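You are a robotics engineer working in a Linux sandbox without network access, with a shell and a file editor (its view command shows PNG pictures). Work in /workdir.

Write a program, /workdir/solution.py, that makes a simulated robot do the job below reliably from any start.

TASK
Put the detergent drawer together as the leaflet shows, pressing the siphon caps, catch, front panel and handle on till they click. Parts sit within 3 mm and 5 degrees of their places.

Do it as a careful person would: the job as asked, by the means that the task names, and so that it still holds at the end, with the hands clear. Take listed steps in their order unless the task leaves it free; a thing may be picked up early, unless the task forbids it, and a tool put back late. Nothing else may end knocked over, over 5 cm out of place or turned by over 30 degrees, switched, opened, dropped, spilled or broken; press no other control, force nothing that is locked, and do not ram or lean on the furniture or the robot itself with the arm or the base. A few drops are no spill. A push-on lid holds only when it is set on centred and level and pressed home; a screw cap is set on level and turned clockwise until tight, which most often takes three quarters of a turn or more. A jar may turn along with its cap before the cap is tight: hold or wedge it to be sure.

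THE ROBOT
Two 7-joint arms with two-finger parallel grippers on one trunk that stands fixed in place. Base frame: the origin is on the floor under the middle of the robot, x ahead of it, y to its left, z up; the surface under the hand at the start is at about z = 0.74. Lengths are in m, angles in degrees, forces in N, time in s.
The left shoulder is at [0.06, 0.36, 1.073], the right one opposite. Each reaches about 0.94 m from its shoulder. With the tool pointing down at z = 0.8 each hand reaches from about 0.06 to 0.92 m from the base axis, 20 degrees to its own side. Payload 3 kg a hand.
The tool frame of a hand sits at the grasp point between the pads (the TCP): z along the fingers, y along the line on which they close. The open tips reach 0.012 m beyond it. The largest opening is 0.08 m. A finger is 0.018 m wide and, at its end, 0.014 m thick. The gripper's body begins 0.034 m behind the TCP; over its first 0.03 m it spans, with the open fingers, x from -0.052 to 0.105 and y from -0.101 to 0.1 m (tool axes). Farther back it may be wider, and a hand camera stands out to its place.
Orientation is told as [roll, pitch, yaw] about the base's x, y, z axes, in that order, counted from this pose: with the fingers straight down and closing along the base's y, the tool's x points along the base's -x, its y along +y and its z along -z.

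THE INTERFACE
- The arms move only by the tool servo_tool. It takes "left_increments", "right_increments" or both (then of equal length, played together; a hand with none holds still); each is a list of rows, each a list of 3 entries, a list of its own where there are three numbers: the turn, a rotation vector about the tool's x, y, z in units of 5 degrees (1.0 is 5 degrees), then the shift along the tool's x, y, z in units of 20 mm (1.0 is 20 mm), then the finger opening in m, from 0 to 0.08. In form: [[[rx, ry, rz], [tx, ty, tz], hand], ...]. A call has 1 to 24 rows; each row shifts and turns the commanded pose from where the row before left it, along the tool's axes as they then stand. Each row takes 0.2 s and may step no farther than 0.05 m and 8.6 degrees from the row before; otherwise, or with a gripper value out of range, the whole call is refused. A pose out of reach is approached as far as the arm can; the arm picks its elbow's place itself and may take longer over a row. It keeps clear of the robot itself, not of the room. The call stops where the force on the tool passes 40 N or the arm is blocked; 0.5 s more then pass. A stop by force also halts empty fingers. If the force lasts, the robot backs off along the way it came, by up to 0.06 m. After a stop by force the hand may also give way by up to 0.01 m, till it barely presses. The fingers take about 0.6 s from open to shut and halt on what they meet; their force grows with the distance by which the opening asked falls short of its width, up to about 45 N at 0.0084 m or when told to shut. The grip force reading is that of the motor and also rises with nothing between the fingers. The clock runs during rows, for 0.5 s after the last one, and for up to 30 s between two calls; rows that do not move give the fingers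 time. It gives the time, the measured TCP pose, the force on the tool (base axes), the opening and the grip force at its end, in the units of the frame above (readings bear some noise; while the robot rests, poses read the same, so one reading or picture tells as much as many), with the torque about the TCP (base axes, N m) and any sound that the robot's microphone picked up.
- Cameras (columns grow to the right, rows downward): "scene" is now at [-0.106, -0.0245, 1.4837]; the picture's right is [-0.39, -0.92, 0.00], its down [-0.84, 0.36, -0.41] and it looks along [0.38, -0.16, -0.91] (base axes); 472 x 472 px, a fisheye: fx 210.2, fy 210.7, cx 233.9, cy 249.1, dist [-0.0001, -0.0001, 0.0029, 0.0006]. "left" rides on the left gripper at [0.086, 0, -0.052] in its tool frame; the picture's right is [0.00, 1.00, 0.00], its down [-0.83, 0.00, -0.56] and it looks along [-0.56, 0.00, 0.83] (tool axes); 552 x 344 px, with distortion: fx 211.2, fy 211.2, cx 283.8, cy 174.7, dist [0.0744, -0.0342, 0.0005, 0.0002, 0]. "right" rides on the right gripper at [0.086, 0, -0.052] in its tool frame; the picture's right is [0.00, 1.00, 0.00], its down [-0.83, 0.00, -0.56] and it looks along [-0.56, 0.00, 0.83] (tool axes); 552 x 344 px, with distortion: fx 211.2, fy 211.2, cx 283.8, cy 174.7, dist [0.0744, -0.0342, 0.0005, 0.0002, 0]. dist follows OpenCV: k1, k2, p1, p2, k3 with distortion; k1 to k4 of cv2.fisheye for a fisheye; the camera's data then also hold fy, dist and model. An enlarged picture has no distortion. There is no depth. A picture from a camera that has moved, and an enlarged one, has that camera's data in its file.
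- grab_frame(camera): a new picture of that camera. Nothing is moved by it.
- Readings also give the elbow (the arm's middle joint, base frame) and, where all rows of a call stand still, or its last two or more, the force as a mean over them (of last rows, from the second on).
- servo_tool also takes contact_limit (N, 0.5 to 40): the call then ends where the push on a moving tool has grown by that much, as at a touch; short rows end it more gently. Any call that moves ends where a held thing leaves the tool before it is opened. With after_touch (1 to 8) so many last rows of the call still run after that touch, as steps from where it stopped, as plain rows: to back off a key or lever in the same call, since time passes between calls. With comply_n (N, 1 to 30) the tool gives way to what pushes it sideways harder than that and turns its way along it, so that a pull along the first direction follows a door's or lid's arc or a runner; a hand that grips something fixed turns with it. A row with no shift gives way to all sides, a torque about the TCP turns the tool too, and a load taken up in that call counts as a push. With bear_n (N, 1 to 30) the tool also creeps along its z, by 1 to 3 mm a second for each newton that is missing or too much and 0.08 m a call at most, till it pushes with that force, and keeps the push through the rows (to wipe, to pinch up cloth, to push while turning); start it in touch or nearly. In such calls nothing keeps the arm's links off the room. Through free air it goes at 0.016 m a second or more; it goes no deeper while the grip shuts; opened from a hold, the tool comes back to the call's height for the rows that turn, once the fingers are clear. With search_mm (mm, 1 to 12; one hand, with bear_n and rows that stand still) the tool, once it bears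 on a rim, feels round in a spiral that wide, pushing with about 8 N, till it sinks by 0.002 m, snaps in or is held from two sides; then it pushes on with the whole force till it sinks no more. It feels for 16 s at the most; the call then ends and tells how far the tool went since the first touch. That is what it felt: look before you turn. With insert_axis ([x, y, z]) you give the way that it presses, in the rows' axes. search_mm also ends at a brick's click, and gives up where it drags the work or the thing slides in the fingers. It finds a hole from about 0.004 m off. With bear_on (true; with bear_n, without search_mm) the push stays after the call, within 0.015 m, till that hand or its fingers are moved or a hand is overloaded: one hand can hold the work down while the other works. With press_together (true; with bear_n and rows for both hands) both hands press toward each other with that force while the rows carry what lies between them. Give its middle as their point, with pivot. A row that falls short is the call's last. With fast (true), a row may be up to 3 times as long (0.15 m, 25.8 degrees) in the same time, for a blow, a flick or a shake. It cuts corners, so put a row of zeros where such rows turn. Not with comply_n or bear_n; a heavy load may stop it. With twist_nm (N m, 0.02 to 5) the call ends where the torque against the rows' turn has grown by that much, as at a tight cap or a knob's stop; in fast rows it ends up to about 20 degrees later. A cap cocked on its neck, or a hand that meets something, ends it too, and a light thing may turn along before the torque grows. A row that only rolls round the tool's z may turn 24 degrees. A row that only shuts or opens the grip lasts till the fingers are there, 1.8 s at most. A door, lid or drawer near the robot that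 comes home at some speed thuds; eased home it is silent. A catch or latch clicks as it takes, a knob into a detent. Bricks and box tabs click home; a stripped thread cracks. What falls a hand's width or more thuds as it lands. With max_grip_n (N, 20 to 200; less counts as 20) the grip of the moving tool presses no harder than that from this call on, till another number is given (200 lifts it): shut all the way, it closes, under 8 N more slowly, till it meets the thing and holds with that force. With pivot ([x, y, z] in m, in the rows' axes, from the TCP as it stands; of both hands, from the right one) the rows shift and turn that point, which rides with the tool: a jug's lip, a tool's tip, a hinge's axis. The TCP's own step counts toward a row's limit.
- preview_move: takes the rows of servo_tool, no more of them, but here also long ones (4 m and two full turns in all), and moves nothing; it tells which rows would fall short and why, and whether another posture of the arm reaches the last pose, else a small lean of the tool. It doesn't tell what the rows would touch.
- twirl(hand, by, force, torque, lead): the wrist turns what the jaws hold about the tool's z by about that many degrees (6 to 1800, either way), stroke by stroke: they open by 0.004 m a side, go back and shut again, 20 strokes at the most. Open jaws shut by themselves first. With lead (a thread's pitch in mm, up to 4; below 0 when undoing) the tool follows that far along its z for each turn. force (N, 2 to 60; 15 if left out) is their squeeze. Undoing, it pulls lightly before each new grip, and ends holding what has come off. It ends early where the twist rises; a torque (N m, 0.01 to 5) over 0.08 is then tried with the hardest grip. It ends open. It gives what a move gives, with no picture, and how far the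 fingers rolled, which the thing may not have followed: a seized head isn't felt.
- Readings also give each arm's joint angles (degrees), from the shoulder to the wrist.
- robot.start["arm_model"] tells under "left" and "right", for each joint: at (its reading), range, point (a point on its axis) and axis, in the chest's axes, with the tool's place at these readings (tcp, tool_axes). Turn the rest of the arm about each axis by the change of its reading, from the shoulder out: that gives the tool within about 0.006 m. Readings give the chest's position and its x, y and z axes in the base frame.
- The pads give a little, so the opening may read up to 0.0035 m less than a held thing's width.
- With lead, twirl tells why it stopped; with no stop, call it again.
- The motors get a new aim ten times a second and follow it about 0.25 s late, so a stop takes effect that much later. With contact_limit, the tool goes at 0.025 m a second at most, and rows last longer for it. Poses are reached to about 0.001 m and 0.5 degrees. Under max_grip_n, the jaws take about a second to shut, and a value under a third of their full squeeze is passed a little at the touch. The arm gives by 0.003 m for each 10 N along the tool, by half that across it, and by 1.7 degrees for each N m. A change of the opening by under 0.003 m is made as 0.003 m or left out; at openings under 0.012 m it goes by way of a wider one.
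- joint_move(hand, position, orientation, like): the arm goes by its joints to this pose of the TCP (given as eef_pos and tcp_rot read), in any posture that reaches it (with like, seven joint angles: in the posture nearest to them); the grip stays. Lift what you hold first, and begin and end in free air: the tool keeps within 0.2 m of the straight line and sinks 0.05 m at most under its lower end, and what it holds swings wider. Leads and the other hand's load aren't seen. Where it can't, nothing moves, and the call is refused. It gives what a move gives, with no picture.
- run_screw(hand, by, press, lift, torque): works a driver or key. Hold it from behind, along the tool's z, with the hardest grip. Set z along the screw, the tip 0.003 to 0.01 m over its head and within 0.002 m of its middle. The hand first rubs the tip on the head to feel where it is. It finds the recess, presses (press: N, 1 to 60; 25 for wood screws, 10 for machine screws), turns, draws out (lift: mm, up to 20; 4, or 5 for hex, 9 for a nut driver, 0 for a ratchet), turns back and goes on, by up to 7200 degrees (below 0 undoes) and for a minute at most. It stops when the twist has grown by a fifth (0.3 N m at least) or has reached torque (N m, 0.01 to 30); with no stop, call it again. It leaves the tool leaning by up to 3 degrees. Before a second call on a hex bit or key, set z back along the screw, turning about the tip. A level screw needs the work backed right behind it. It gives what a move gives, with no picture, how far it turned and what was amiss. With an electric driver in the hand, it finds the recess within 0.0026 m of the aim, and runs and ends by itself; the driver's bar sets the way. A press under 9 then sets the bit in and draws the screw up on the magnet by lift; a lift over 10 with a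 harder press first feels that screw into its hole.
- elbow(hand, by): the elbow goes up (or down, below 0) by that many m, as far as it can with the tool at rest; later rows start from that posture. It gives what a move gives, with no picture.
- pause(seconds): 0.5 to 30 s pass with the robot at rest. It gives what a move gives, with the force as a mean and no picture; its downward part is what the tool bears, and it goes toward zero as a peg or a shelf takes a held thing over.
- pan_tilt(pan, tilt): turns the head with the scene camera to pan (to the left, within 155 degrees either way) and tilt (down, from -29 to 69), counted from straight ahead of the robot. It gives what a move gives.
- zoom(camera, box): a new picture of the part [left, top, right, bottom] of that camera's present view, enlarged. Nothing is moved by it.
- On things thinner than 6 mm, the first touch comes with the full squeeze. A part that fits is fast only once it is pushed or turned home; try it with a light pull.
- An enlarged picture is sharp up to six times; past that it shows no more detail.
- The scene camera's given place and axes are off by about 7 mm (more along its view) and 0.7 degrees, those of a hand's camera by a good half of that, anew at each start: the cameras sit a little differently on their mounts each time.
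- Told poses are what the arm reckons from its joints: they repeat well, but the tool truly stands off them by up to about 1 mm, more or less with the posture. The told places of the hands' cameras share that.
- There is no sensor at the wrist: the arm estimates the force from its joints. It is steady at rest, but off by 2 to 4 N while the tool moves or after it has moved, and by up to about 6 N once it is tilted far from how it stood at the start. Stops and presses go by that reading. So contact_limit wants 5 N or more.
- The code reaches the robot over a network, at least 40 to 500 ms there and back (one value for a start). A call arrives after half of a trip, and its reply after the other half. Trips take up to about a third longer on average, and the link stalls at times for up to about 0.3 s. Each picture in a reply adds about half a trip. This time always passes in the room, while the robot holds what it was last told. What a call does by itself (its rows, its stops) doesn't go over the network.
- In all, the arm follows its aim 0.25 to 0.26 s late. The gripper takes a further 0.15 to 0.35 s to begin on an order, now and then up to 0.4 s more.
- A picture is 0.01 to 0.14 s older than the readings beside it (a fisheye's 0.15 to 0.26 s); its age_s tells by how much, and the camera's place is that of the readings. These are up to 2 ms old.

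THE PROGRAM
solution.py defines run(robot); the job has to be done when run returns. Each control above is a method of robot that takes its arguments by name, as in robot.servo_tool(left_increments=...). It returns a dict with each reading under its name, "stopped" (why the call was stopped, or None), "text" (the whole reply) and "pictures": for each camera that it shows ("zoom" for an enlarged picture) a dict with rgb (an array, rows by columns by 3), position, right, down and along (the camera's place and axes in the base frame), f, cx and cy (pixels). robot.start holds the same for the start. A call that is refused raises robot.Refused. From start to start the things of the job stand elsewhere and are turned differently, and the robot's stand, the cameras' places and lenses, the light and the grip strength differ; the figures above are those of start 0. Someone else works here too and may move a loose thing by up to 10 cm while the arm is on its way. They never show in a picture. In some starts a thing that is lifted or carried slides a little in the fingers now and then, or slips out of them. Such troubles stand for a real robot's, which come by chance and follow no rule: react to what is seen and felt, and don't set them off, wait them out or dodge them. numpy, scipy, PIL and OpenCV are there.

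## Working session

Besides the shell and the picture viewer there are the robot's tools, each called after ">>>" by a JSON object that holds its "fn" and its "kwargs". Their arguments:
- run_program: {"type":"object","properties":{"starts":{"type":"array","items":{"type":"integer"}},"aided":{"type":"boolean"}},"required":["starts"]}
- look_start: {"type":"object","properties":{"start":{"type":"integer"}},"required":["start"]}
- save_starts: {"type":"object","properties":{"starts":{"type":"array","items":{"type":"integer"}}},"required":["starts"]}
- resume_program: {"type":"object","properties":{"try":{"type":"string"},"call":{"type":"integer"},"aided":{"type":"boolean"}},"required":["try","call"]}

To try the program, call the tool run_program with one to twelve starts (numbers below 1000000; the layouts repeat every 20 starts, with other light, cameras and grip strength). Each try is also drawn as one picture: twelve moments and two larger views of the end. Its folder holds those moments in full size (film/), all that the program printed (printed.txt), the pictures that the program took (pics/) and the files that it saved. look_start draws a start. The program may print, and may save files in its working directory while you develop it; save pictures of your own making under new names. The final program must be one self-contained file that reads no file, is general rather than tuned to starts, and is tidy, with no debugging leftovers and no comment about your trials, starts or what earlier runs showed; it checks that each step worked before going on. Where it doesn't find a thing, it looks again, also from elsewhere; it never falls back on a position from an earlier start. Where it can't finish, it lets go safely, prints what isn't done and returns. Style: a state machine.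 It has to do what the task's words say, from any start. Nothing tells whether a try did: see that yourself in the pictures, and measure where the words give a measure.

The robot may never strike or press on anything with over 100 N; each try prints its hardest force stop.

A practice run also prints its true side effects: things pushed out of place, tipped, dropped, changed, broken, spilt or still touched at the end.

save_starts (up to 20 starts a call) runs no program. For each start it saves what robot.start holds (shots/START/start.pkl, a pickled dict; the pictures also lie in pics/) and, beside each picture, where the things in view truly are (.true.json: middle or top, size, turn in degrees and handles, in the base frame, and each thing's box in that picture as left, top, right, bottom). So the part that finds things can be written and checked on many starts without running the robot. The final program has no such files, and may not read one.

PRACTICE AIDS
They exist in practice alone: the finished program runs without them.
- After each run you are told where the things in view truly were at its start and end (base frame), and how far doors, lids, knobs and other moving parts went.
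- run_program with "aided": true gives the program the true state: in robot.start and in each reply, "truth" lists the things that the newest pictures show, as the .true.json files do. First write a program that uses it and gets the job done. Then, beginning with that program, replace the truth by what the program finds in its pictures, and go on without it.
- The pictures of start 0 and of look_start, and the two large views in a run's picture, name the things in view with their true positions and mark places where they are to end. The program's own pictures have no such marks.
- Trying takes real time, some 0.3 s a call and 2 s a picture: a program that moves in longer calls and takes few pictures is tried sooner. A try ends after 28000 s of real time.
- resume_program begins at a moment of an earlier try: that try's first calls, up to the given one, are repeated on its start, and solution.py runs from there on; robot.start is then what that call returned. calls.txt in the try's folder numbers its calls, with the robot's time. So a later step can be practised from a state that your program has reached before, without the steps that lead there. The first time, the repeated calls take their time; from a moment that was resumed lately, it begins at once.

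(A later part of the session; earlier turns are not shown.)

```bash
cd /workdir && cat src/60_planner.py
```

```text
# ---------------------------------------------------------------- planning

HOVER = 0.06        # the height over a grasp from which the hand looks and comes down
CRUISE = 0.11       # the height over the table that hands and loads keep while they travel
PLAIN = 16          # a plain hold leans by no more than this from the part's own upright
CLOSING = {"x": turn("z", 90), "y": np.eye(4), "z": turn("x", 90), "yz": turn("x", -47)}

# What the planner allows itself: the arm's strain, the hand's clearance, and how much wider than a part the fingers open.
Limits = collections.namedtuple("Limits", "strain margin slack")
EASY, TIGHT = Limits(4, 2.5 * MM, 12 * MM), Limits(16, 0.0, 7 * MM)
# The stops that a part may make on its way to its seat: in the other hand, or on the table.
HANDED, UPRIGHT, LYING = "handed", "upright", "lying"
WAYS = [(), (UPRIGHT,), (LYING, UPRIGHT), (HANDED,), (HANDED, UPRIGHT), (UPRIGHT, UPRIGHT)]
PLATE_WAYS = [(), (HANDED,), (LYING, HANDED)]


@dataclass(eq=False)
class Move:
    """One arm takes a body and lets go of it somewhere else."""
    arm: Arm
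    body: Body
    hold: np.ndarray            # the tool in the body's frame
    ease: np.ndarray            # how the tool stands off that till the fingers turn the body
    width: float                # of the body between the pads
    opening: float              # of the fingers while they come and go
    cost: float
    goal: np.ndarray = None     # the body's pose on release; None if it goes to its seat
    rest: np.ndarray = None     # the pose in which it then comes to rest; for a seat, in the shell's frame
    early: float = 0.0          # how far above the seat the fingers let go
    then: "Move" = None         # the other hand's move, if that takes the body over at the goal
    tuck: float = 0.0           # how far the fingers go in along their own axis, under an overhang

    @property
    def is_thin(self):
        return self.width < 0.01

    @property
    def play(self):
        """By how many degrees the body may be canted between the pads."""
        return 0.2 if self.is_thin else 0.7

    def tool(self, back=0.0):
        """The tool's pose for taking the body, or so far back from it."""
        along = back if isinstance(self.body.carrier, Arm) else np.clip(back, 0, self.tuck)
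        return backed(self.body.pose @ self.hold @ shift(z=-along), back - along) @ self.ease

    def square_up(self):
        """A thin part can only slide and swing between the flat pads: takes any cant out of its pose."""
        slip = untwist(self.body.local @ self.hold) * (1, 1, 1, 0, 1, 0)
        self.body.local = twist(slip) @ inv(self.hold)

    def righted(self, share):
        """The body's pose and the tool's when the fingers have raised the body so far toward them, about its lowest corner."""
        corners, aligned = self.body.corners(), self.body.pose @ self.hold
        foot, pads = shift(*corners[corners[:, 2].argmin()]), apply(aligned, (0, 0, PAD))
        swing = foot @ twist(np.r_[0, 0, 0, aligned[:3, :3] @ untwist(self.ease)[3:] * share]) @ inv(foot)
        return swing @ self.body.pose, shift(*(apply(swing, pads) - pads)) @ aligned @ self.ease


def backed(tool, by):
    """The tool drawn back as steeply as its pads can slide along what is between them."""
    return shift(*unit((0, 0, 1) - tool[:3, 1] * tool[2, 1]) * by) @ tool


def tuck_under(body, tool, opening):
    """How far the fingers must draw back along their own axis before they can rise past the body."""
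    rising = (hand_body(backed(tool, by), opening, False) for by in (0.015, 0.03, 0.045))
    return 0.025 * (lean_of(tool) > PLAIN and any(clearance(fingers, [body], MM) < 0 for fingers in rising))


def strains(arm, poses):
    """The arm's strain at each pose; equal poses are solved once."""
    _, first, index = np.unique(np.reshape(poses, (-1, 16)).round(4) + 0.0, axis=0, return_index=True, return_inverse=True)
    return arm.solve(np.array(poses)[first])[1][index.ravel()]


def strains_with_hover(arm, tools):
    return strains(arm, list(tools) + [backed(tool, HOVER) for tool in tools]).reshape(2, -1).max(0)


def has_room(tool, opening, others, margin=EASY.margin, sink=MM):
    """Whether the hand fits there. Only the fingertips may touch the table."""
    hand = hand_body(tool, opening)
    heights = hand.corners()[:, 2] - TABLE
    return heights.min() > -sink and heights[16:].min() > margin and clearance(hand, others, 3 * MM) > margin


@functools.cache
def pad_poses(kind, count):
    """Every way for the pads to meet the part at its first so many grips, each with its width and the grip's number."""
    ways = {}
    for number, (point, axis, width) in enumerate(kind.grips[:count]):
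        for spin, lean, flip in itertools.product(kind.turns, np.arange(-180, 180, 7.5), (0, 180)):
            pads = turn("z", spin) @ shift(*np.array(point) * MM) @ CLOSING[axis] @ DOWN @ turn("y", lean) @ turn("z", flip)
            ways.setdefault((pads.round(5) + 0.0).tobytes(), (pads, width * MM, number))
    return list(ways.values())


def is_plain(pads):
    return pads[2, 2] < -np.cos(np.radians(PLAIN))


def can_take(body, tool, opening, others, margin):
    """Whether the hand has room round the body. The fingertips may touch what it lies on."""
    grazing = abs(hand_body(tool, opening, False).corners()[:, 2].min() - body.corners()[:, 2].min()) < 0.6 * MM
    return has_room(raised(tool, grazing * (margin + 1.5 * MM)), opening, others, margin)


def easings(kind, slope, width):
    """By how much the fingers may come in more upright than the faces that they are to hold."""
    if not kind.is_plate:
        return [0] + [np.clip(slope, -18, 18)] * int(12 < abs(slope) < 62)
    return [0] + [slope - np.sign(slope) * left for left in (35, 20, 5) if width < 0.01 and 8 < abs(slope) - left < 60]


def lifts(kind, pads, tool, width, floor):
    """How far above the grip's middle the hand may stop, with its fingertips over the floor. They touch that for a thin part."""
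    below = floor - hand_body(tool, width + EASY.slack, False).corners()[:, 2].min()
    if pads[2, 3] > floor + 7.2 * MM:
        return [by for by in max(0.0, below + 2 * MM) + np.array([0, 3 * MM]) if by < 8 * MM]
    return [max(0.0, below - 0.5 * MM)] if below < 13.5 * MM and (lean_of(tool) < 9 or not kind.is_plate) else []


def holds(kind, pose, plain):
    """The ways to take a part that stands or lies at the pose: (hold, ease, width, room needed between the fingers, cost)."""
    floor = apply(pose, kind.shape.corners)[:, 2].min()
    steepest = 0.12 if floor < TABLE + MM and not kind.is_plate else 0.96
    for local, width, number in pad_poses(kind, 1 if plain else None):
        pads = pose @ local
        if abs(pads[2, 1]) > steepest or pads[2, 2] > -0.28 or (plain and not is_plain(local)):
            continue
        slope = np.degrees(np.arcsin(pads[2, 1]))
        level = pads[:3, :3].T @ unit(np.cross((0, 0, 1), pads[:3, 1]))
        for eased in easings(kind, slope, width):
            ease = shift(z=PAD) @ twist(np.r_[0, 0, 0, level * np.radians(eased)]) @ shift(z=-PAD)
            tool = pads @ shift(z=-PAD) @ ease
            if lean_of(tool) < 54 and tool[2, 2] < 0 and abs(slope - eased) < 45:
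                span = width + kind.is_plate * 2 * (TIP - PAD) * abs(np.tan(np.radians(eased)))
                for by in {by for base in (TABLE, max(TABLE, floor)) for by in lifts(kind, pads, tool, span, base)}:
                    cost = (lean_of(tool) / 25) ** 2 + 80 * by + (eased / 15) ** 2
                    cost += (number > 1 and kind is not SHELL) * (1 + (local[0, 3] / 0.06) ** 2)
                    yield inv(pose) @ raised(tool, by) @ inv(ease), ease, width, span, cost


class Planner:
    """Chooses arms, holds, resting places, paths and points of view."""

    def __init__(self, rig, world):
        self.rig, self.world, self.limits = rig, world, EASY
        self.cornered = False       # whether only the last resort is left
        self.misses = []            # tool poses at which the fingers have shut in vain

    def picks(self, kind, body, others, plain=False, most_strain=None):
        """The moves by which an arm can take the body, the easiest first."""
        ways = [Move(None, body, hold, ease, width, min(OPEN, span + self.limits.slack), cost)
                for hold, ease, width, span, cost in holds(kind, body.pose, plain)]
        tools = [body.pose @ way.hold @ way.ease for way in ways]

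        @functools.cache
        def room(i):
            way, tool = ways[i], tools[i]
            shut = way.righted(1)[1] if kind.is_plate else tool
            if (self.misses_at(tool) > 1 or not can_take(body, tool, way.opening, others + [body], self.limits.margin)
                    or not can_take(body, shut, way.width, others, 0.0)):
                return False
            way.tuck = tuck_under(body, tool, way.opening)
            return not way.tuck or all(has_room(way.tool(back), way.opening, others + [body], 0.0) for back in (0.025, 0.04, HOVER))
        moves = []
        for arm in self.rig.arms:
            if tools and arm.distance_to(body.centre()) < 1.0:
                across = (min(0.0, arm.side * body.centre()[1]) / 0.2) ** 2
                moves += [replace(way, arm=arm, cost=way.cost + across + strain + 3 * self.misses_at(tools[i]) + 80 * way.tuck)
                          for i, (way, strain) in enumerate(zip(ways, strains_with_hover(arm, tools)))
                          if strain < (most_strain or self.limits.strain) and room(i)]
        return sorted(moves, key=lambda move: move.cost)

    def misses_at(self, tool):
        return sum(np.dot(gap(tool, miss), (1 / 0.012, 1 / 25)) < 1 for miss in self.misses)

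    def seat_holds(self, step):
        """The plain holds with which an arm could let go of the step's part at its seat."""
        kind, world = step.kind, self.world
        seated = Body(kind.shape, raised(world.shell.pose @ step.seat, kind.loose / 2 * MM))
        if clearance(seated, world.obstacles(but=world.drawer() + [step.part]), 8 * MM) < 7 * MM:
            return []
        return self.picks(kind, seated, world.obstacles(but=[step.part]), True, 1.5)

    def pushing(self, step):
        """A move whose arm and hold suit a push on the step's seated part, or None."""
        above = Body(step.part.shape, raised(step.part.pose, step.kind.loose * MM))
        return next(iter(self.picks(step.kind, above, self.world.obstacles(but=[step.part]), True, 6)), None)

    def reseating(self, step, move):
        """The move, amended for the way the part really sits in the hand; None if it can't be seated so."""
        others, hold = self.world.obstacles(), inv(step.part.local)
        for early in np.linspace(move.early, step.kind.loose * MM, 4):
            tool = raised(self.world.shell.pose @ move.rest @ hold, early)
            if has_room(tool, move.opening, others, MM) and strains_with_hover(move.arm, [tool])[0] < 6:
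                return replace(move, early=early)
        return None

    def seating(self, step, picks):
        """The best way to go on from one of these picks to the seat, or None."""
        kind, shell, others = step.kind, self.world.shell, self.world.obstacles(but=[step.part])
        seats = [step.seat @ turn("z", spin) for spin in kind.turns]
        for early in np.array([0, 0.5, 1]) * kind.loose * MM:
            options = []
            for arm in self.rig.arms:
                ways = list(itertools.product([pick for pick in picks if pick.arm is arm][:240 // len(seats)], seats))
                tools = np.array([raised(shell.pose @ seat @ pick.hold, early) for pick, seat in ways])
                if ways:
                    across = (min(0.0, arm.side * (shell.pose @ step.seat)[1, 3]) / 0.2) ** 2
                    options += [(pick.cost + across + strain + (lean_of(tool) / 11) ** 2 + abs(yaw) / 400, tool, pick, seat)
                                for (pick, seat), tool, strain, yaw
                                in zip(ways, tools, strains_with_hover(arm, tools), arm.lean_and_yaw(tools)[1])
                                if strain < (1.5 if lean_of(tool) < PLAIN else 3) and tool[2, 2] < -0.5]
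            for cost, tool, pick, seat in sorted(options, key=lambda option: option[0])[:60]:
                if has_room(tool, pick.opening, others):
                    return replace(pick, cost=cost, rest=seat, early=early)
        return None

    def free_spots(self, shape, others):
        """The places on the table with the most room for the shape, and how much room each has to spare."""
        spots = np.array([(x, y, TABLE + 4 * MM) for x in np.arange(0.34, 0.8, 0.03) for y in np.arange(-0.57, 0.6, 0.03)])
        spare = np.min([body.distance(spots) for body in others] + [self.world.table.inland(spots) - 0.02], 0) - shape.radius
        roomy = spare > min(0.015, spare.max() - 0.01)
        return spots[roomy], spare[roomy]

    def landings(self, kind, picks, attitudes):
        """The best few ways to set a part down from these picks: (cost, pick, its attitude in the hand and at rest).
        It may be let go a little askew, so that the hand leans less; a plate falls flat from any slant."""
        ways = []
        for pick, attitude, level in itertools.product(picks, attitudes, range(3)):
            tool, slant = attitude @ pick.hold, level * (30 if kind.is_plate and lean_of(attitude) > 45 else 5)
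            if tool[2, 2] < -np.cos(np.radians(55 + slant)):
                held = twist(np.r_[0, 0, 0, unit(np.cross(tool[:3, 2], (0, 0, -1))) * np.radians(slant)]) @ attitude
                ways.append((pick.cost + level ** 2 + (lean_of(held @ pick.hold) / 25) ** 2, pick, held, attitude))
        roomy = (way for way in sorted(ways, key=lambda way: way[0])
                 if has_room(resting(kind.shape, way[2], 0, 0, 0) @ way[1].hold, way[1].opening, []))
        return list(itertools.islice(roomy, 5))

    def set_downs(self, step, body, picks, attitudes):
        """Ways to go on from these picks and set the part down in one of the attitudes, handy for its seat, the best first."""
        shape, seat, others = body.shape, (self.world.shell.pose @ step.seat)[:3, 3], self.world.obstacles(but=[step.part])
        finisher = min(self.rig.arms, key=lambda arm: arm.distance_to(seat))
        spots, spare = self.free_spots(shape, others)
        options = []
        for arm in self.rig.arms:
            awkward = sum(((a.distance_to(spots) - 0.56) / 0.14) ** 2 for a in (arm, finisher)) - 20 * np.minimum(spare, 0.08)
            awkward += 1.5 * (np.linalg.norm(spots - body.centre(), axis=1) + np.linalg.norm(spots - seat, axis=1))
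            tries = [(cost + awkward[i], pick, resting(shape, held, *spots[i, :2], yaw), resting(shape, attitude, *spots[i, :2], yaw))
                     for cost, pick, held, attitude in self.landings(step.kind, [p for p in picks if p.arm is arm], attitudes)
                     for i in np.argsort(awkward)[:30:3] for yaw in range(0, 360, 30)]
< truncated lines 256-285 >
...ck.opening)], min(OPEN, width + EASY.slack)
            stages = (hand_body(hold, opening), hand_body(hold @ shift(z=-HOVER), OPEN))
            if all(clearance(hand, giver, 0.014) > 0.012 for hand in stages) and clearance(stages[0], [Body(kind.shape, np.eye(4))]) > 2 * MM:
                take = Move(self.rig.other(pick.arm), pick.body, hold, np.eye(4), width, opening, cost)
                goal, strain = self.meeting(pick, take)
                yield replace(pick, goal=goal, rest=goal, then=take) if strain < self.limits.strain else None

    def onward(self, step, body, picks, stops):
        """The first move of a way from one of these picks to the seat, with these stops; None if there is none."""
        kind = step.kind
        if not stops:
            return self.seating(step, picks)
        if stops[0] == HANDED:
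            moves = filter(None, itertools.islice(self.hand_overs(kind, picks, not (stops[1:] or kind.is_plate)), 60))
            moves = (replace(move, then=self.onward(step, body, [move.then], stops[1:])) for move in moves)
            return next((move for move in moves if move.then), None)
        moves = itertools.islice(self.set_downs(step, body, picks, kind.standing() if stops[0] == UPRIGHT else kind.lying()), 6)
        return next((move for move in moves if self.next_move(step, Body(body.shape, move.rest), [stops[1:]])), None)

    def next_move(self, step, body, ways):
        """The first move of the first of these ways that leads to the step's seat, or None."""
        others = self.world.obstacles(but=[step.part])
        picks = functools.cache(lambda plain: self.picks(step.kind, body, others, plain))
        for stops in ways:
            plain = not stops and (not step.kind.is_plate or bool(picks(True)) or body.carrier is self.world.holder)
            if picks(plain) and (move := self.onward(step, body, picks(plain), stops)):
                return move
        return None

    def advance(self, step):
        """The next move of the step's own part, or None if there is no way as things stand."""
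        if any(other.picture < step.picture and not other.done for other in self.world.steps):
            return next(self.removals(step), None) or self.drag(step)
        ways = PLATE_WAYS if step.kind.is_plate else WAYS
        if step.part.carrier is self.world.holder and self.limits is EASY:
            ways = ways[:1]
        return (self.next_move(step, step.part, ways) or self.drag(step)) if self.seat_holds(step) else None

    def open_spot(self, arm):
        """The pose in which the arm's load would touch the table at a free place, with the hand upright."""
        load, others = arm.load, self.world.obstacles()
        spots, spare = self.free_spots(load.shape, others)
        awkward = np.abs(arm.distance_to(spots) - 0.55) + 0.3 * np.linalg.norm(spots - load.centre(), axis=1) - 2 * np.minimum(spare, 0.09)
        goals = [resting(load.shape, DOWN @ load.local, *spot[:2], yaw) for spot in spots[np.argsort(awkward)[:12]] for yaw in range(0, 360, 45)]
        tools = [raised(goal, 0.01) @ inv(load.local) for goal in goals]
        faults = [strain + gap(tool, arm.pose)[1] / 180 + 100 * (not has_room(tool, OPEN, others, sink=0.03))
                  for tool, strain in zip(tools, strains_with_hover(arm, tools))]
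        return goals[np.argmin(faults)]

    def opens_way(self, step, poses):
        """Whether the step could go on if some bodies stood at other poses."""
        before = {body: body.local for body in poses}
        for body, pose in poses.items():
            body.pose = pose
        move = self.advance(step)
        for body, local in before.items():
            body.local = local
        return move is not None

    def removals(self, step):
        """Moves that take the step's part from where it is: to any free place, best to one where it stands."""
        picks = self.picks(step.kind, step.part, self.world.obstacles(but=[step.part]))
        for attitudes in (step.kind.standing(), step.kind.lying()):
            yield from itertools.islice(self.set_downs(step, step.part, picks, attitudes), 4)

    def neighbours(self, step):
        """Groups of loose parts that might be in the step's way."""
        world, places = self.world, [step.part.centre(), (self.world.shell.pose @ step.seat)[:3, 3]]
        near = [other for other in world.steps if other is not step and other.part and other.part not in world.drawer()
                and np.linalg.norm(other.part.centre() - places, axis=1).min() < 0.25]
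        plates = [other for other in near if other.part.carrier is world.holder]
        return [[other] for other in near] + [plates[:count] for count in range(2, len(plates) + 1)]

    def undoable(self):
        """Groups of seated parts that can be taken out again, the last one first."""
        seated = [step for step in reversed(self.world.steps) if step.done and not step.kind.bite]
        return [[step] for step in seated[1:-1]] + [seated[:count + 1] for count in range(len(seated))]

    def clear_away(self, step, groups):
        """A move that takes a part of one of these groups out of the step's way, or None."""
        for group in groups:
            gone = {other.part: raised(other.part.pose, -1) for other in group}
            if self.opens_way(step, gone):
                for other in group[:1] if group[0].done else group:
                    if other.picture == step.picture and not other.done and (move := self.advance(other)):
                        return move
                    for move in self.removals(other):
                        if self.opens_way(step, gone | {other.part: move.rest}):
                            return move
        return None

    def touches(self, part, others):
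        """The moves that set shut fingertips on top of the part, each with the point that it touches."""
        points, normals, _ = part.shape.surface(80, np.random.default_rng(0))
        ways = list(itertools.product(apply(part.pose, points[normals @ part.pose[2, :3] > 0.5]), range(0, 360, 20), (0, -30, 30)))
        tools = [tool_pose(point, yaw, pitch) @ shift(np.sign(pitch) * 9.5 * MM, 0, -TIP) for point, yaw, pitch in ways]
        return [(Move(arm, part, inv(part.pose) @ tool, np.eye(4), 0.0, 0.0, strain + abs(pitch) / 10), point)
                for arm in self.rig.arms for (point, _, pitch), tool, strain in zip(ways, tools, strains_with_hover(arm, tools))
                if strain < self.limits.strain and has_room(raised(tool, 3 * MM), 0.0, others + [part], MM)]

    def drag(self, step):
        """A move that draws a loose part under the fingertips away from other things or into reach, or None.
        Inside the shell only a cap is drawn, and rolled if possible: the shell tends to follow what slides in it."""
        part, others = step.part, self.world.obstacles(but=[step.part])
        floor, lengths, lift, bearings = 2.5 * MM, (0.06, 0.12, 0.2), 0.0, [turn("z", bearing)[:3, 0] for bearing in range(0, 360, 8)]
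        if part.carrier and step.name == "cap":
            floor, lengths, lift = 6.5 * MM, (0.015, 0.03, 0.05), 0.03
            bearings = [bearing for bearing in bearings if self.cornered or abs(bearing @ part.pose[:3, 2]) < 0.6]
        if part.corners()[:, 2].min() > TABLE + floor or (self.limits is EASY and not step.kind.is_plate):
            return None

        def room(pose, by, limit):
            return clearance(Body(part.shape, raised(pose, by)), others, limit)

        def handiness(pose):
            reach = min(arm.distance_to(apply(pose, part.shape.middle)) for arm in self.rig.arms)
            return room(pose, lift, 0.09) - 2 * max(0.0, abs(reach - 0.56) - 0.2)
        now, ways = handiness(part.pose), []
        for length, bearing in itertools.product(lengths, bearings):
            path = [shift(*bearing * way) @ part.pose for way in np.arange(length, MM, -lengths[0] / 3)]
            gain = handiness(path[0]) - now
            if gain > lengths[0] / 4 and self.world.table.inland(apply(path[0], part.shape.corners)).min() > 0.03:
                if all(room(pose, 4 * MM, MM) > 0 for pose in path):
                    ways.append((0.2 * length - gain, bearing, path))
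        touches = self.touches(part, others) if ways else []
        for _, bearing, path in sorted(ways, key=lambda way: way[0])[:20]:
            # So that the part neither tips nor spins, the push should meet the table under its middle.
            astray = [np.linalg.norm((point + 0.5 * (point[2] - TABLE) * bearing - part.centre())[:2]) for _, point in touches]
            for i in np.argsort([move.cost + 60 * off for (move, _), off in zip(touches, astray)])[:100]:
                move, tools = touches[i][0], [pose @ touches[i][0].hold for pose in path]
                if all(has_room(tool, 0.0, others, MM) for tool in tools) and strains(move.arm, tools).max() < self.limits.strain:
                    return replace(move, goal=path[0], rest=path[0])
        return None

    def plan(self, step):
        """The next move for the step, or None. The arms go toward their limits only where nothing else will do."""
        self.cornered = False
        for self.limits in (EASY, TIGHT):
            if move := self.advance(step) or self.clear_away(step, self.neighbours(step)) or self.slide(step):
                return move
        for self.cornered in (False, True) if step.askew else ():
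            if move := (self.cornered and self.advance(step)) or self.clear_away(step, self.undoable()):
                return move
        return None

    def reach_excess(self, shell_poses):
        """For each pose of the shell: how far the worst remaining seat lies beyond an arm's easy reach."""
        excess = []
        for step in self.world.steps:
            if not step.done:
                arms = self.rig.arms
                if step.part and step.part.carrier is self.world.holder:
                    arms = [min(arms, key=lambda arm: arm.distance_to(step.part.centre()))]
                seats = (shell_poses @ step.seat)[:, :3, 3]
                excess.append(np.min([np.abs(arm.distance_to(seats) - 0.56) - 0.16 for arm in arms], 0))
        return np.maximum(np.max(excess, 0), 0)

    def slide(self, step):
        """A move that slides the shell to where the step can be done, or None."""
        world, shell, start = self.world, self.world.shell, self.world.shell.pose
        others = world.obstacles(but=world.drawer())
        picks = [pick for pick in self.picks(SHELL, shell, world.obstacles(but=[shell])) if lean_of(pick.hold) < 24]
        shifts = np.arange(-0.22, 0.23, 0.02)
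        steps = np.array(list(itertools.product(shifts, shifts, range(-90, 91, 15))))
        goals = np.array([shift(x, y) @ start @ turn("z", yaw) for x, y, yaw in steps])
        costs = 6 * self.reach_excess(goals) + np.hypot(steps[:, 0], steps[:, 1]) + np.abs(steps[:, 2]) / 500
        tried = [np.zeros(3)]
        for i in np.argsort(costs)[:3000]:
            x, y, yaw = steps[i]
            path = (Body(shell.shape, shift(x * s, y * s) @ start @ turn("z", yaw * s)) for s in (1, 0.75, 0.5, 0.25))
            if np.linalg.norm((steps[i] - tried) / (0.035, 0.035, 20), axis=1).min() < 1 or len(tried) > 30:
                continue
            if all(world.table.inland(b.corners()).min() > 0.02 and clearance(b, others, 0.012) > 0.01 for b in path):
                tried.append(steps[i])
                pick = next((p for p in picks if strains(p.arm, [goals[i] @ p.hold])[0] < 3
                             and has_room(goals[i] @ p.hold, p.opening, others)), None)
                if pick and self.opens_way(step, {shell: goals[i]}):
                    return replace(pick, goal=goals[i], rest=goals[i])
        return None

    def bulk(self, arm, tool):
        """The hand and its load at a pose."""
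        return [hand_body(tool, arm.opening)] + ([Body(arm.load.shape, tool @ arm.load.local)] if arm.load else [])

    def headroom(self, arm, tool):
        """How far the hand and its load are above the height at which they can travel."""
        top = max([TABLE + CRUISE] + [part.corners()[:, 2].max() + 0.02 for part in self.world.parts(None)])
        return min(body.corners()[:, 2].min() for body in self.bulk(arm, tool)) - top

    def passes_leaflet(self, arm, tool, margin):
        return all(clearance(body, self.world.leaflet, 2 * margin) > margin for body in self.bulk(arm, tool))

    def route(self, arm, goal):
        """Poses that lead up, over everything on the table and down to the goal."""
        start = arm.aim
        if np.linalg.norm((goal - start)[:2, 3]) < 0.02 and gap(start, goal)[1] < 10:
            return arm.between(start, goal)
        inward = shift(-0.09, 0, 0.02)
        for drawn_in in (False, True):
            ends = [raised(pose, max(0.0, -self.headroom(arm, pose))) for pose in (start, goal)]
            sag = max(0.0, -min(self.headroom(arm, pose) for pose in arm.between(*ends)))
            up, over = (raised(pose, sag) for pose in ends)
            stations = [start, up] + [inward @ up, inward @ over] * drawn_in + [over, goal]
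            path = [pose for a, b in itertools.pairwise(stations) for pose in arm.between(a, b) + [b] * (b is up or b is over)]
            if strains(arm, path).max() < 8 and all(self.passes_leaflet(arm, pose, 0.01) for pose in path[:-1]):
                break
        return path

    def crowds(self, arm, path):
        """Whether the path comes near the other arm."""
        return arm.apart(arm.solve(path)[0]).min() < 0.04

    def vantage(self, arm, target, distances, elevations, fault, alone=False):
        """The best tool pose for a look at the target, given what is faulty about each eye point; None if none."""
        tools = [arm.aim]
        for bearing, distance, elevation in itertools.product(range(0, 360, 20), distances, elevations):
            eye = target + apply(turn("z", bearing) @ turn("y", -elevation), (distance, 0, 0))
            tool = tool_pose((0, 0, 0), bearing + 180, np.clip(elevation - 54, -12, 25))
            tools.append(shift(*(eye - apply(tool, CAMERA_IN_TOOL))) @ tool)
        joints, strain = arm.solve(tools)
        usable = (strain < 1.5) & (alone | (arm.apart(joints) > 0.05))
        sight = unit(apply(inv(arm.aim), target) - CAMERA_IN_TOOL)
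        usable[0] &= abs(sight[1]) < 0.15 and -0.9 < sight[0] < 0
        costs = {}
        for i in np.flatnonzero(usable):
            if self.headroom(arm, tools[i]) > 0 and self.passes_leaflet(arm, tools[i], 0.03):
                distance, angle = gap(tools[i], arm.aim)
                costs[i] = fault(apply(tools[i], CAMERA_IN_TOOL)) + strain[i] + 0.5 * distance + angle / 600 + 0.15 * (i > 0)
        for i in sorted(costs, key=costs.get)[:6]:
            if i == 0 or alone or not self.crowds(arm, self.route(arm, tools[i])):
                return tools[i]
        return None
```

```bash
cd /workdir && cat src/25_kinds.py src/50_world.py
```

```text
@dataclass(eq=False)
class Kind:
    """What is known of one kind of part. Lengths are in mm."""
    shape: Shape
    grips: list                 # (middle of the pads, axis of closing, width); the first is the plain one, for seating
    turns: tuple = (0, 180)     # yaws that leave it looking the same
    rests: list = ()            # the attitudes it rests in on the table, each with the yaws to try
    falls: list = ()            # further such attitudes, which only a fall brings about
    stand: np.ndarray = None    # a plate's place in the holder
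    entry: float = 0.0          # how far above its seat it first meets the drawer
    loose: float = 0.0          # how far above its seat it may be let go
    bite: float = 0.0           # for a part that clicks: below this height it is in its guides
    detour: tuple = ()          # (backward offset, height) points that it passes on its way down
    crown: tuple = ()           # where fingertips can press it home

    @property
    def is_plate(self):
        return self.stand is not None

    def lying(self):
        """The attitudes in which it rests on a side."""
        return [rest @ turn("z", spin) for rest, _ in self.rests if lean_of(rest) > 45 for spin in self.turns]

    def standing(self):
        """The upright attitude, if it can stand on its own."""
        return [rest for rest, _ in self.rests if rest[2, 2] > 0.9]

    def nearest(self, pose, to):
        """Of the poses in which the part looks the same, the one that is turned the least from the other."""
        return min((pose @ turn("z", spin) for spin in self.turns), key=lambda same: gap(same, to)[1])

    def distinct(self, bodies, count):
        """The first so many of the bodies that differ clearly from each other."""
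        kept = []
        for body in bodies:
            alike = (np.linalg.norm(body.centre() - other.centre()) < 0.25 * self.shape.radius
                     and gap(self.nearest(body.pose, other.pose), other.pose)[1] < 30 for other in kept)
            if len(kept) < count and not any(alike):
                kept.append(body)
        return kept


def rests(*attitudes):
    return [(turn(axis, degrees), np.arange(0, span, 15)) for axis, degrees, span in attitudes]


def plate_kind(name, stand, entry, half, tab, depth):
    """A plate may be pinched by its faces near the rim, or from edge to edge."""
    grips = [((0, 0, z), "y", 3) for z in (depth, 57)] + [((half - 7, 0, 22), "y", 3)]
    grips += [((x, 0, z), "y", 3) for x in (half - 9, 0.55 * half) for z in (7, 38)]
    grips += [((x, 0, 31), "z", 62) for x in (0, 12)] + [((x, 0, 22.5), "z", 45) for x in np.arange(tab + 12, half, 19)]
    grips += [((0, 0, z), "x", 2 * half) for z in (9, 22, 35) if half < 35]
    return Kind(SHAPES[name], grips, rests=rests(("x", 90, 360)), stand=stand, entry=entry, loose=26, crown=(0, 0, 62))


SHELL = Kind(SHAPES["shell"], turns=(0,),
             grips=[((x, y, 45), "x", 3) for x in (-78.5, 78.5) for y in (-80, -35, 35, 80)]
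             + [((x, y, 45), "y", 3) for x, y in ((-22, -108.5), (-6, 108.5), (50, 108.5))])
KINDS = {
    "long divider": plate_kind("long divider", shift(0, 0, 0.01), 46, 106.5, 21, 57),
    "flap": plate_kind("flap", shift(-0.058, -0.055, 0.01), 62, 43, 21.5, 51),
    "short divider": plate_kind("short divider", shift(0.0575, -0.055, 0.01), 62, 31, 17, 51),
    "cap": Kind(SHAPES["cap"], [((0, 0, 27.5), "x", 21), ((0, 0, 12), "x", 16), ((0, 0, 16.5), "z", 33)],
                tuple(range(0, 360, 30)), rests(("x", 0, 1), ("x", 85, 360), ("x", 180, 1)),
                entry=24, loose=12, bite=17, crown=(0, 0, 33)),
    "insert": Kind(SHAPES["insert"], [((0, 0, 54.5), "x", 4), ((0, 0, 24), "x", 60), ((0, 30, 36), "x", 62), ((28.4, 0, 7), "x", 3),
                                      ((28.4, 0, 20), "y", 64), ((0, 44, 40.5), "z", 3)],
                   rests=rests(("x", 0, 180), ("y", 88.5, 360)), falls=rests(("y", 148.2, 360), ("x", 62.9, 360)),
                   entry=46, loose=20, crown=(0, 0, 60)),
    "catch": Kind(SHAPES["catch"], [((0, 0, 20), "y", 16), ((0, 0, 22), "x", 28), ((0, 0, 12), "y", 16), ((0, 0, 15.5), "z", 31)],
                  rests=rests(("x", 0, 180), ("x", 90, 360), ("y", 90, 360)), entry=17, loose=8, bite=12, crown=(0, 0, 31)),
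    "panel": Kind(SHAPES["panel"], [((0, 0, 46.5), "y", 7), ((0, 0, 26.5), "z", 53), ((0, 0, 7), "y", 7)]
                  + [((side * 67.25, 0, 66), "x", 55.5) for side in (-1, 1)]
                  + [((side * x, 0, z), "y", 7) for side in (-1, 1) for x, z in ((52, 69), (86, 69), (86, 9))],
                  (0,), rests(("x", 0, 360), ("x", 90, 360), ("x", -90, 360)), stand=shift(0, 0.055, 0.01), entry=48, loose=28, bite=34,
                  detour=((-2, 52), (-2, 45), (2, 45), (2, 44.5), (1, 38)), crown=(0, 0, 53)),
    "handle": Kind(SHAPES["handle"], [((x, 0, 20), "y", 29) for x in (0, -25, 25)] + [((x, 0, 13), "yz", 39) for x in (-25, 25)]
                   + [((x, 8, z), axis, width) for x in (0, -32, 32) for z, axis, width in ((14, "z", 28), (7, "y", 13))],
                   (0,), rests(("x", 0, 360), ("x", -90, 360), ("x", 180, 360)), rests(("x", 48.4, 360)),
                   entry=28, loose=12, bite=20, crown=(0, 8, 28)),
}

# The leaflet's steps: the picture that shows it, the part, and its seat in the frame of the shell (front toward -y).
LEAFLET = [
    (2, "long divider", shift(0.012, 0, 0.004) @ turn("z", 90)),
    (3, "flap", shift(-0.03325, 0, 0.004)),
    (3, "short divider", shift(0.04525, 0, 0.004)),
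    (4, "cap", shift(0.045, 0.07, 0.007)),
    (4, "cap", shift(0.045, -0.055, 0.007)),
    (5, "insert", shift(0.04525, -0.05425, 0.004)),
    (6, "catch", shift(-0.035, 0.1085, 0.033)),
    (7, "panel", shift(0, -0.12125, 0.002)),
    (8, "handle", shift(0, -0.12925, 0.05)),
]


# ---------------------------------------------------------------- what is where

@dataclass(eq=False)
class Step:
    """One step of the leaflet, with its part once that has been found."""
    picture: int                # steps that the leaflet shows in one picture may be taken in any order
    name: str
    seat: np.ndarray
    places: list                # things near which to search while the part is missing
    part: Body = None
    askew: bool = False         # whether the part lies on other things rather than on the table
    doubtful: bool = False      # whether the part might also lie another way round
    views: list = ()            # close views of the part since it was last touched
    pushes: int = 0             # how often the part has been pushed since it was last lifted
    done: bool = False

    @property
    def kind(self):
        return KINDS[self.name]

    def put(self, part, askew=False):
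        self.part, self.askew, self.doubtful, self.views = part, askew, False, []


def on_mat(across, yaw):
    """The doubt about a thing that is known to rest on the table."""
    return spread(across, 0.01, 0.01, yaw)


class World:
    """The things on the table, as last seen."""

    def __init__(self):
        self.shell, self.holder = Body(SHAPES["shell"], np.eye(4)), Body(SHAPES["holder"], np.eye(4))
        self.leaflet, self.table = [], None
        self.surveyed = False       # whether the table has been looked over since a part last went missing
        self.steps = [Step(*entry, [self.shell, self.holder]) for entry in LEAFLET]
        for step in self.steps:
            step.put(Body(step.kind.shape, step.kind.stand, self.holder) if step.kind.is_plate else None)

    def parts(self, carrier):
        return [step.part for step in self.steps if step.part and step.part.carrier is carrier]

    def drawer(self):
        return [self.shell] + self.parts(self.shell)

    def known(self, but=()):
        """The modelled things that are not in a hand."""
        bodies = self.drawer() + [self.holder] + self.parts(self.holder) + self.parts(None) + self.leaflet
        return [body for body in bodies if body not in but]

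    def obstacles(self, but=()):
        return self.known(but) + self.table.clutter if self.table else self.leaflet

    def stray(self):
        """A step whose part has fallen into the shell, or None."""
        return next((step for step in self.steps if step.askew and step.part.carrier is self.shell), None)

    def forget_views(self):
        for step in self.steps:
            step.views = []

    def find_fixtures(self, views):
        """Finds the leaflet, the shell and the holder, and which way they face. Returns whether it could."""
        if leaflet := find_leaflet(views):
            self.leaflet = [leaflet]
        known = list(self.leaflet)
        for name, body in (("shell", self.shell), ("holder", self.holder)):
            found = find_box(name, views, known)
            if found is None:
                return False
            group = [body] + self.parts(body)

            def merit(pose):
                body.pose = pose
                return sum(fit(Body(b.shape, b.pose), [view], spread(5, 2, 0.3, 2), known + [g for g in group if g is not b], 20)
                           for view in views for b in group)
            body.pose = max((found.pose, found.pose @ turn("z", 180)), key=merit)
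            known += group
            fit(body, views, on_mat(4, 2), known)
        return True

    def settle(self, views, lenses=()):
        """Fits the fixtures, and the lenses if given, to views of the shell. Returns how well each view suits."""
        for view in views:
            pin(view, self.shell, spread(5, 3, 0.4, 1), self.known())
        stands = {plate: plate.local for plate in self.parts(self.holder)}
        doubts = {body: on_mat(3, 1) for body in (self.shell, self.holder)} | dict.fromkeys(stands, spread(1, 0.5, 0.5, 0.5))
        adjust(doubts, views, self.known(), lenses, (2 * MM, 1 * MM, 0.5 * MM, 0, 0))
        if stands:      # The plates show where the holder stands more surely than its own flat outline does.
            self.holder.pose = self.holder.pose @ shift(*np.median([plate.local - stands[plate] for plate in stands], 0)[:2, 3])
        for plate, stand in stands.items():
            plate.local = stand
        return [edge_score(self.shell, [view], self.known())[0] for view in views]

    def take_stock(self, views):
        """Finds the parts that rest on the table. Returns whether all parts are accounted for."""
        loose = [step for step in self.steps if step.part is None or not (step.part.carrier or step.askew)]
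        loose.sort(key=lambda step: (step.kind.shape.colour == WHITE, step.part is None))
        for step in loose:
            if step.part:
                self.lose(step)
        self.table = Table(views, self.known())
        for step in loose:
            step.put(next(iter(spot(step.kind, views, self.known(), self.table)), None))
        self.table, self.surveyed = Table(views, self.known()), True
        return all(step.part for step in self.steps)

    def sight(self, fixture, views, held=()):
        """Measures the shell or the holder anew. Returns whether it is still about where it was."""
        fixture.pose = level = on_table(*fixture.pose[:2, 3], heading(fixture.pose))
        seen = fit(fixture, views, spread(3, 0.3, 0.05, 1.5), self.known() + list(held)) > 0.25
        if not seen:
            fixture.pose = level
        return seen

    def confirm(self, views, place):
        """Whether the shell and the holder still stand where they did, as far as they are near the place."""
        near = [body for body in (self.shell, self.holder) if np.linalg.norm((body.centre() - place)[:2]) < 0.22]
        return all([self.sight(body, views) for body in near]) or self.surveyed

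    def examine(self, step, view):
        """Measures a step's part in a close view before it is taken. Returns whether it was seen."""
        kind, part, others = step.kind, step.part, self.known(but=[step.part])
        if part.carrier or step.askew:
            return fit(part, [view, *step.views], spread(1.5, 0.5, 0.7, 0.7), others) > 0.23
        choices = kind.distinct(spot(kind, [view], others, self.table, part.centre()), 4) + [Body(part.shape, part.pose)]
        choices = [body for body in choices if fit(body, [view], spread(3, 0.2, 0.1, 8), others) > 0.3]
        if not choices:
            return False
        step.views = [view] + step.views[:3]
        merits = {body: support(body, step.views, others) for body in choices}
        best, *rivals = kind.distinct(sorted(choices, key=merits.get, reverse=True), 2)
        step.doubtful = any(merits[rival] > 0.75 * merits[best] for rival in rivals)
        part.pose = kind.nearest(best.pose, part.pose)
        return True

    def lose(self, step):
        """Forgets a part that isn't where it should be."""
        step.places = [Body(step.part.shape, step.part.pose), self.shell, self.holder]
        step.put(None)
        self.surveyed = False

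    def depth_in_guides(self, step, pose):
        """The step's seat as the part at this pose would take it, and how far above that it is; None if it is off its guides."""
        local = inv(self.shell.pose) @ pose
        seat = step.kind.nearest(step.seat, local)
        *aside, above = (local - seat)[:3, 3]
        upright = gap(local, seat)[1] < (20 if step.name == "cap" else 4)
        return (seat, above) if upright and np.linalg.norm(aside) < 2.5 * MM and above > -3 * MM else None

    def find(self, step, views, place):
        """Finds a missing part near the place, however it lies. Returns whether it could."""
        kind, others, merits = step.kind, self.known(), {}
        level = kind.distinct(spot(replace(kind, rests=[*kind.rests, *kind.falls]), views, others, self.table, place), 6)

        def weigh(bodies):
            for body in bodies:
                doubt = spread(3, 0.2, 0.1, 8) if body in level else spread(3, 3, 4, 4)
                if np.linalg.norm((body.centre() - place)[:2]) < 0.2 and fit(body, views, doubt, others, 20) > 0.23:
                    sunk = max(TABLE - body.corners()[:, 2].min(), -clearance(body, others))
                    if sunk < 2.5 * MM or self.depth_in_guides(step, body.pose):
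                        merits[body] = support(body, views, others) * (1.1 if body in level else 1)
        weigh(level + kind.distinct(Search(kind.shape, views, others, place).guesses(), 16))
        weigh(Body(kind.shape, raised(self.shell.pose @ step.seat, by * MM)) for by in (0, 6, 12))
        if kind.is_plate:
            weigh(Body(kind.shape, self.holder.pose @ kind.stand @ shift(by * MM)) for by in range(-36, 37, 12))
        for body in sorted(merits, key=merits.get)[-1:]:
            about = body.pose @ shift(*kind.shape.middle)
            weigh(Body(kind.shape, about @ twist(np.r_[0, 0, 0, face]) @ shift(*-kind.shape.middle)) for face in FACES.as_rotvec())
        best = max(merits, key=merits.get, default=None)
        if best is None or merits[best] < 0.02 * len(views):
            return False
        if step.name == "cap" and best not in level:
            spins = (best.pose @ turn("z", spin) for spin in range(0, 180, 2))
            best.pose = min(spins, key=lambda pose: abs(pose[:3, 0] @ self.shell.pose[:3, 0]))
        step.put(best, best not in level)
        step.views = views
        self.table.clutter = [heap for heap in self.table.clutter if clearance(best, [heap]) > 0]
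        seat, above = self.depth_in_guides(step, best.pose) or (None, np.inf)
        if above < (kind.loose if step.pushes < 2 else 3) * MM:
            step.put(Body(kind.shape, seat, self.shell))
        elif step.askew and (np.abs(apply(inv(self.shell.pose), best.centre())) < self.shell.shape.high)[:2].all():
            best.ride(self.shell)
        return True
```

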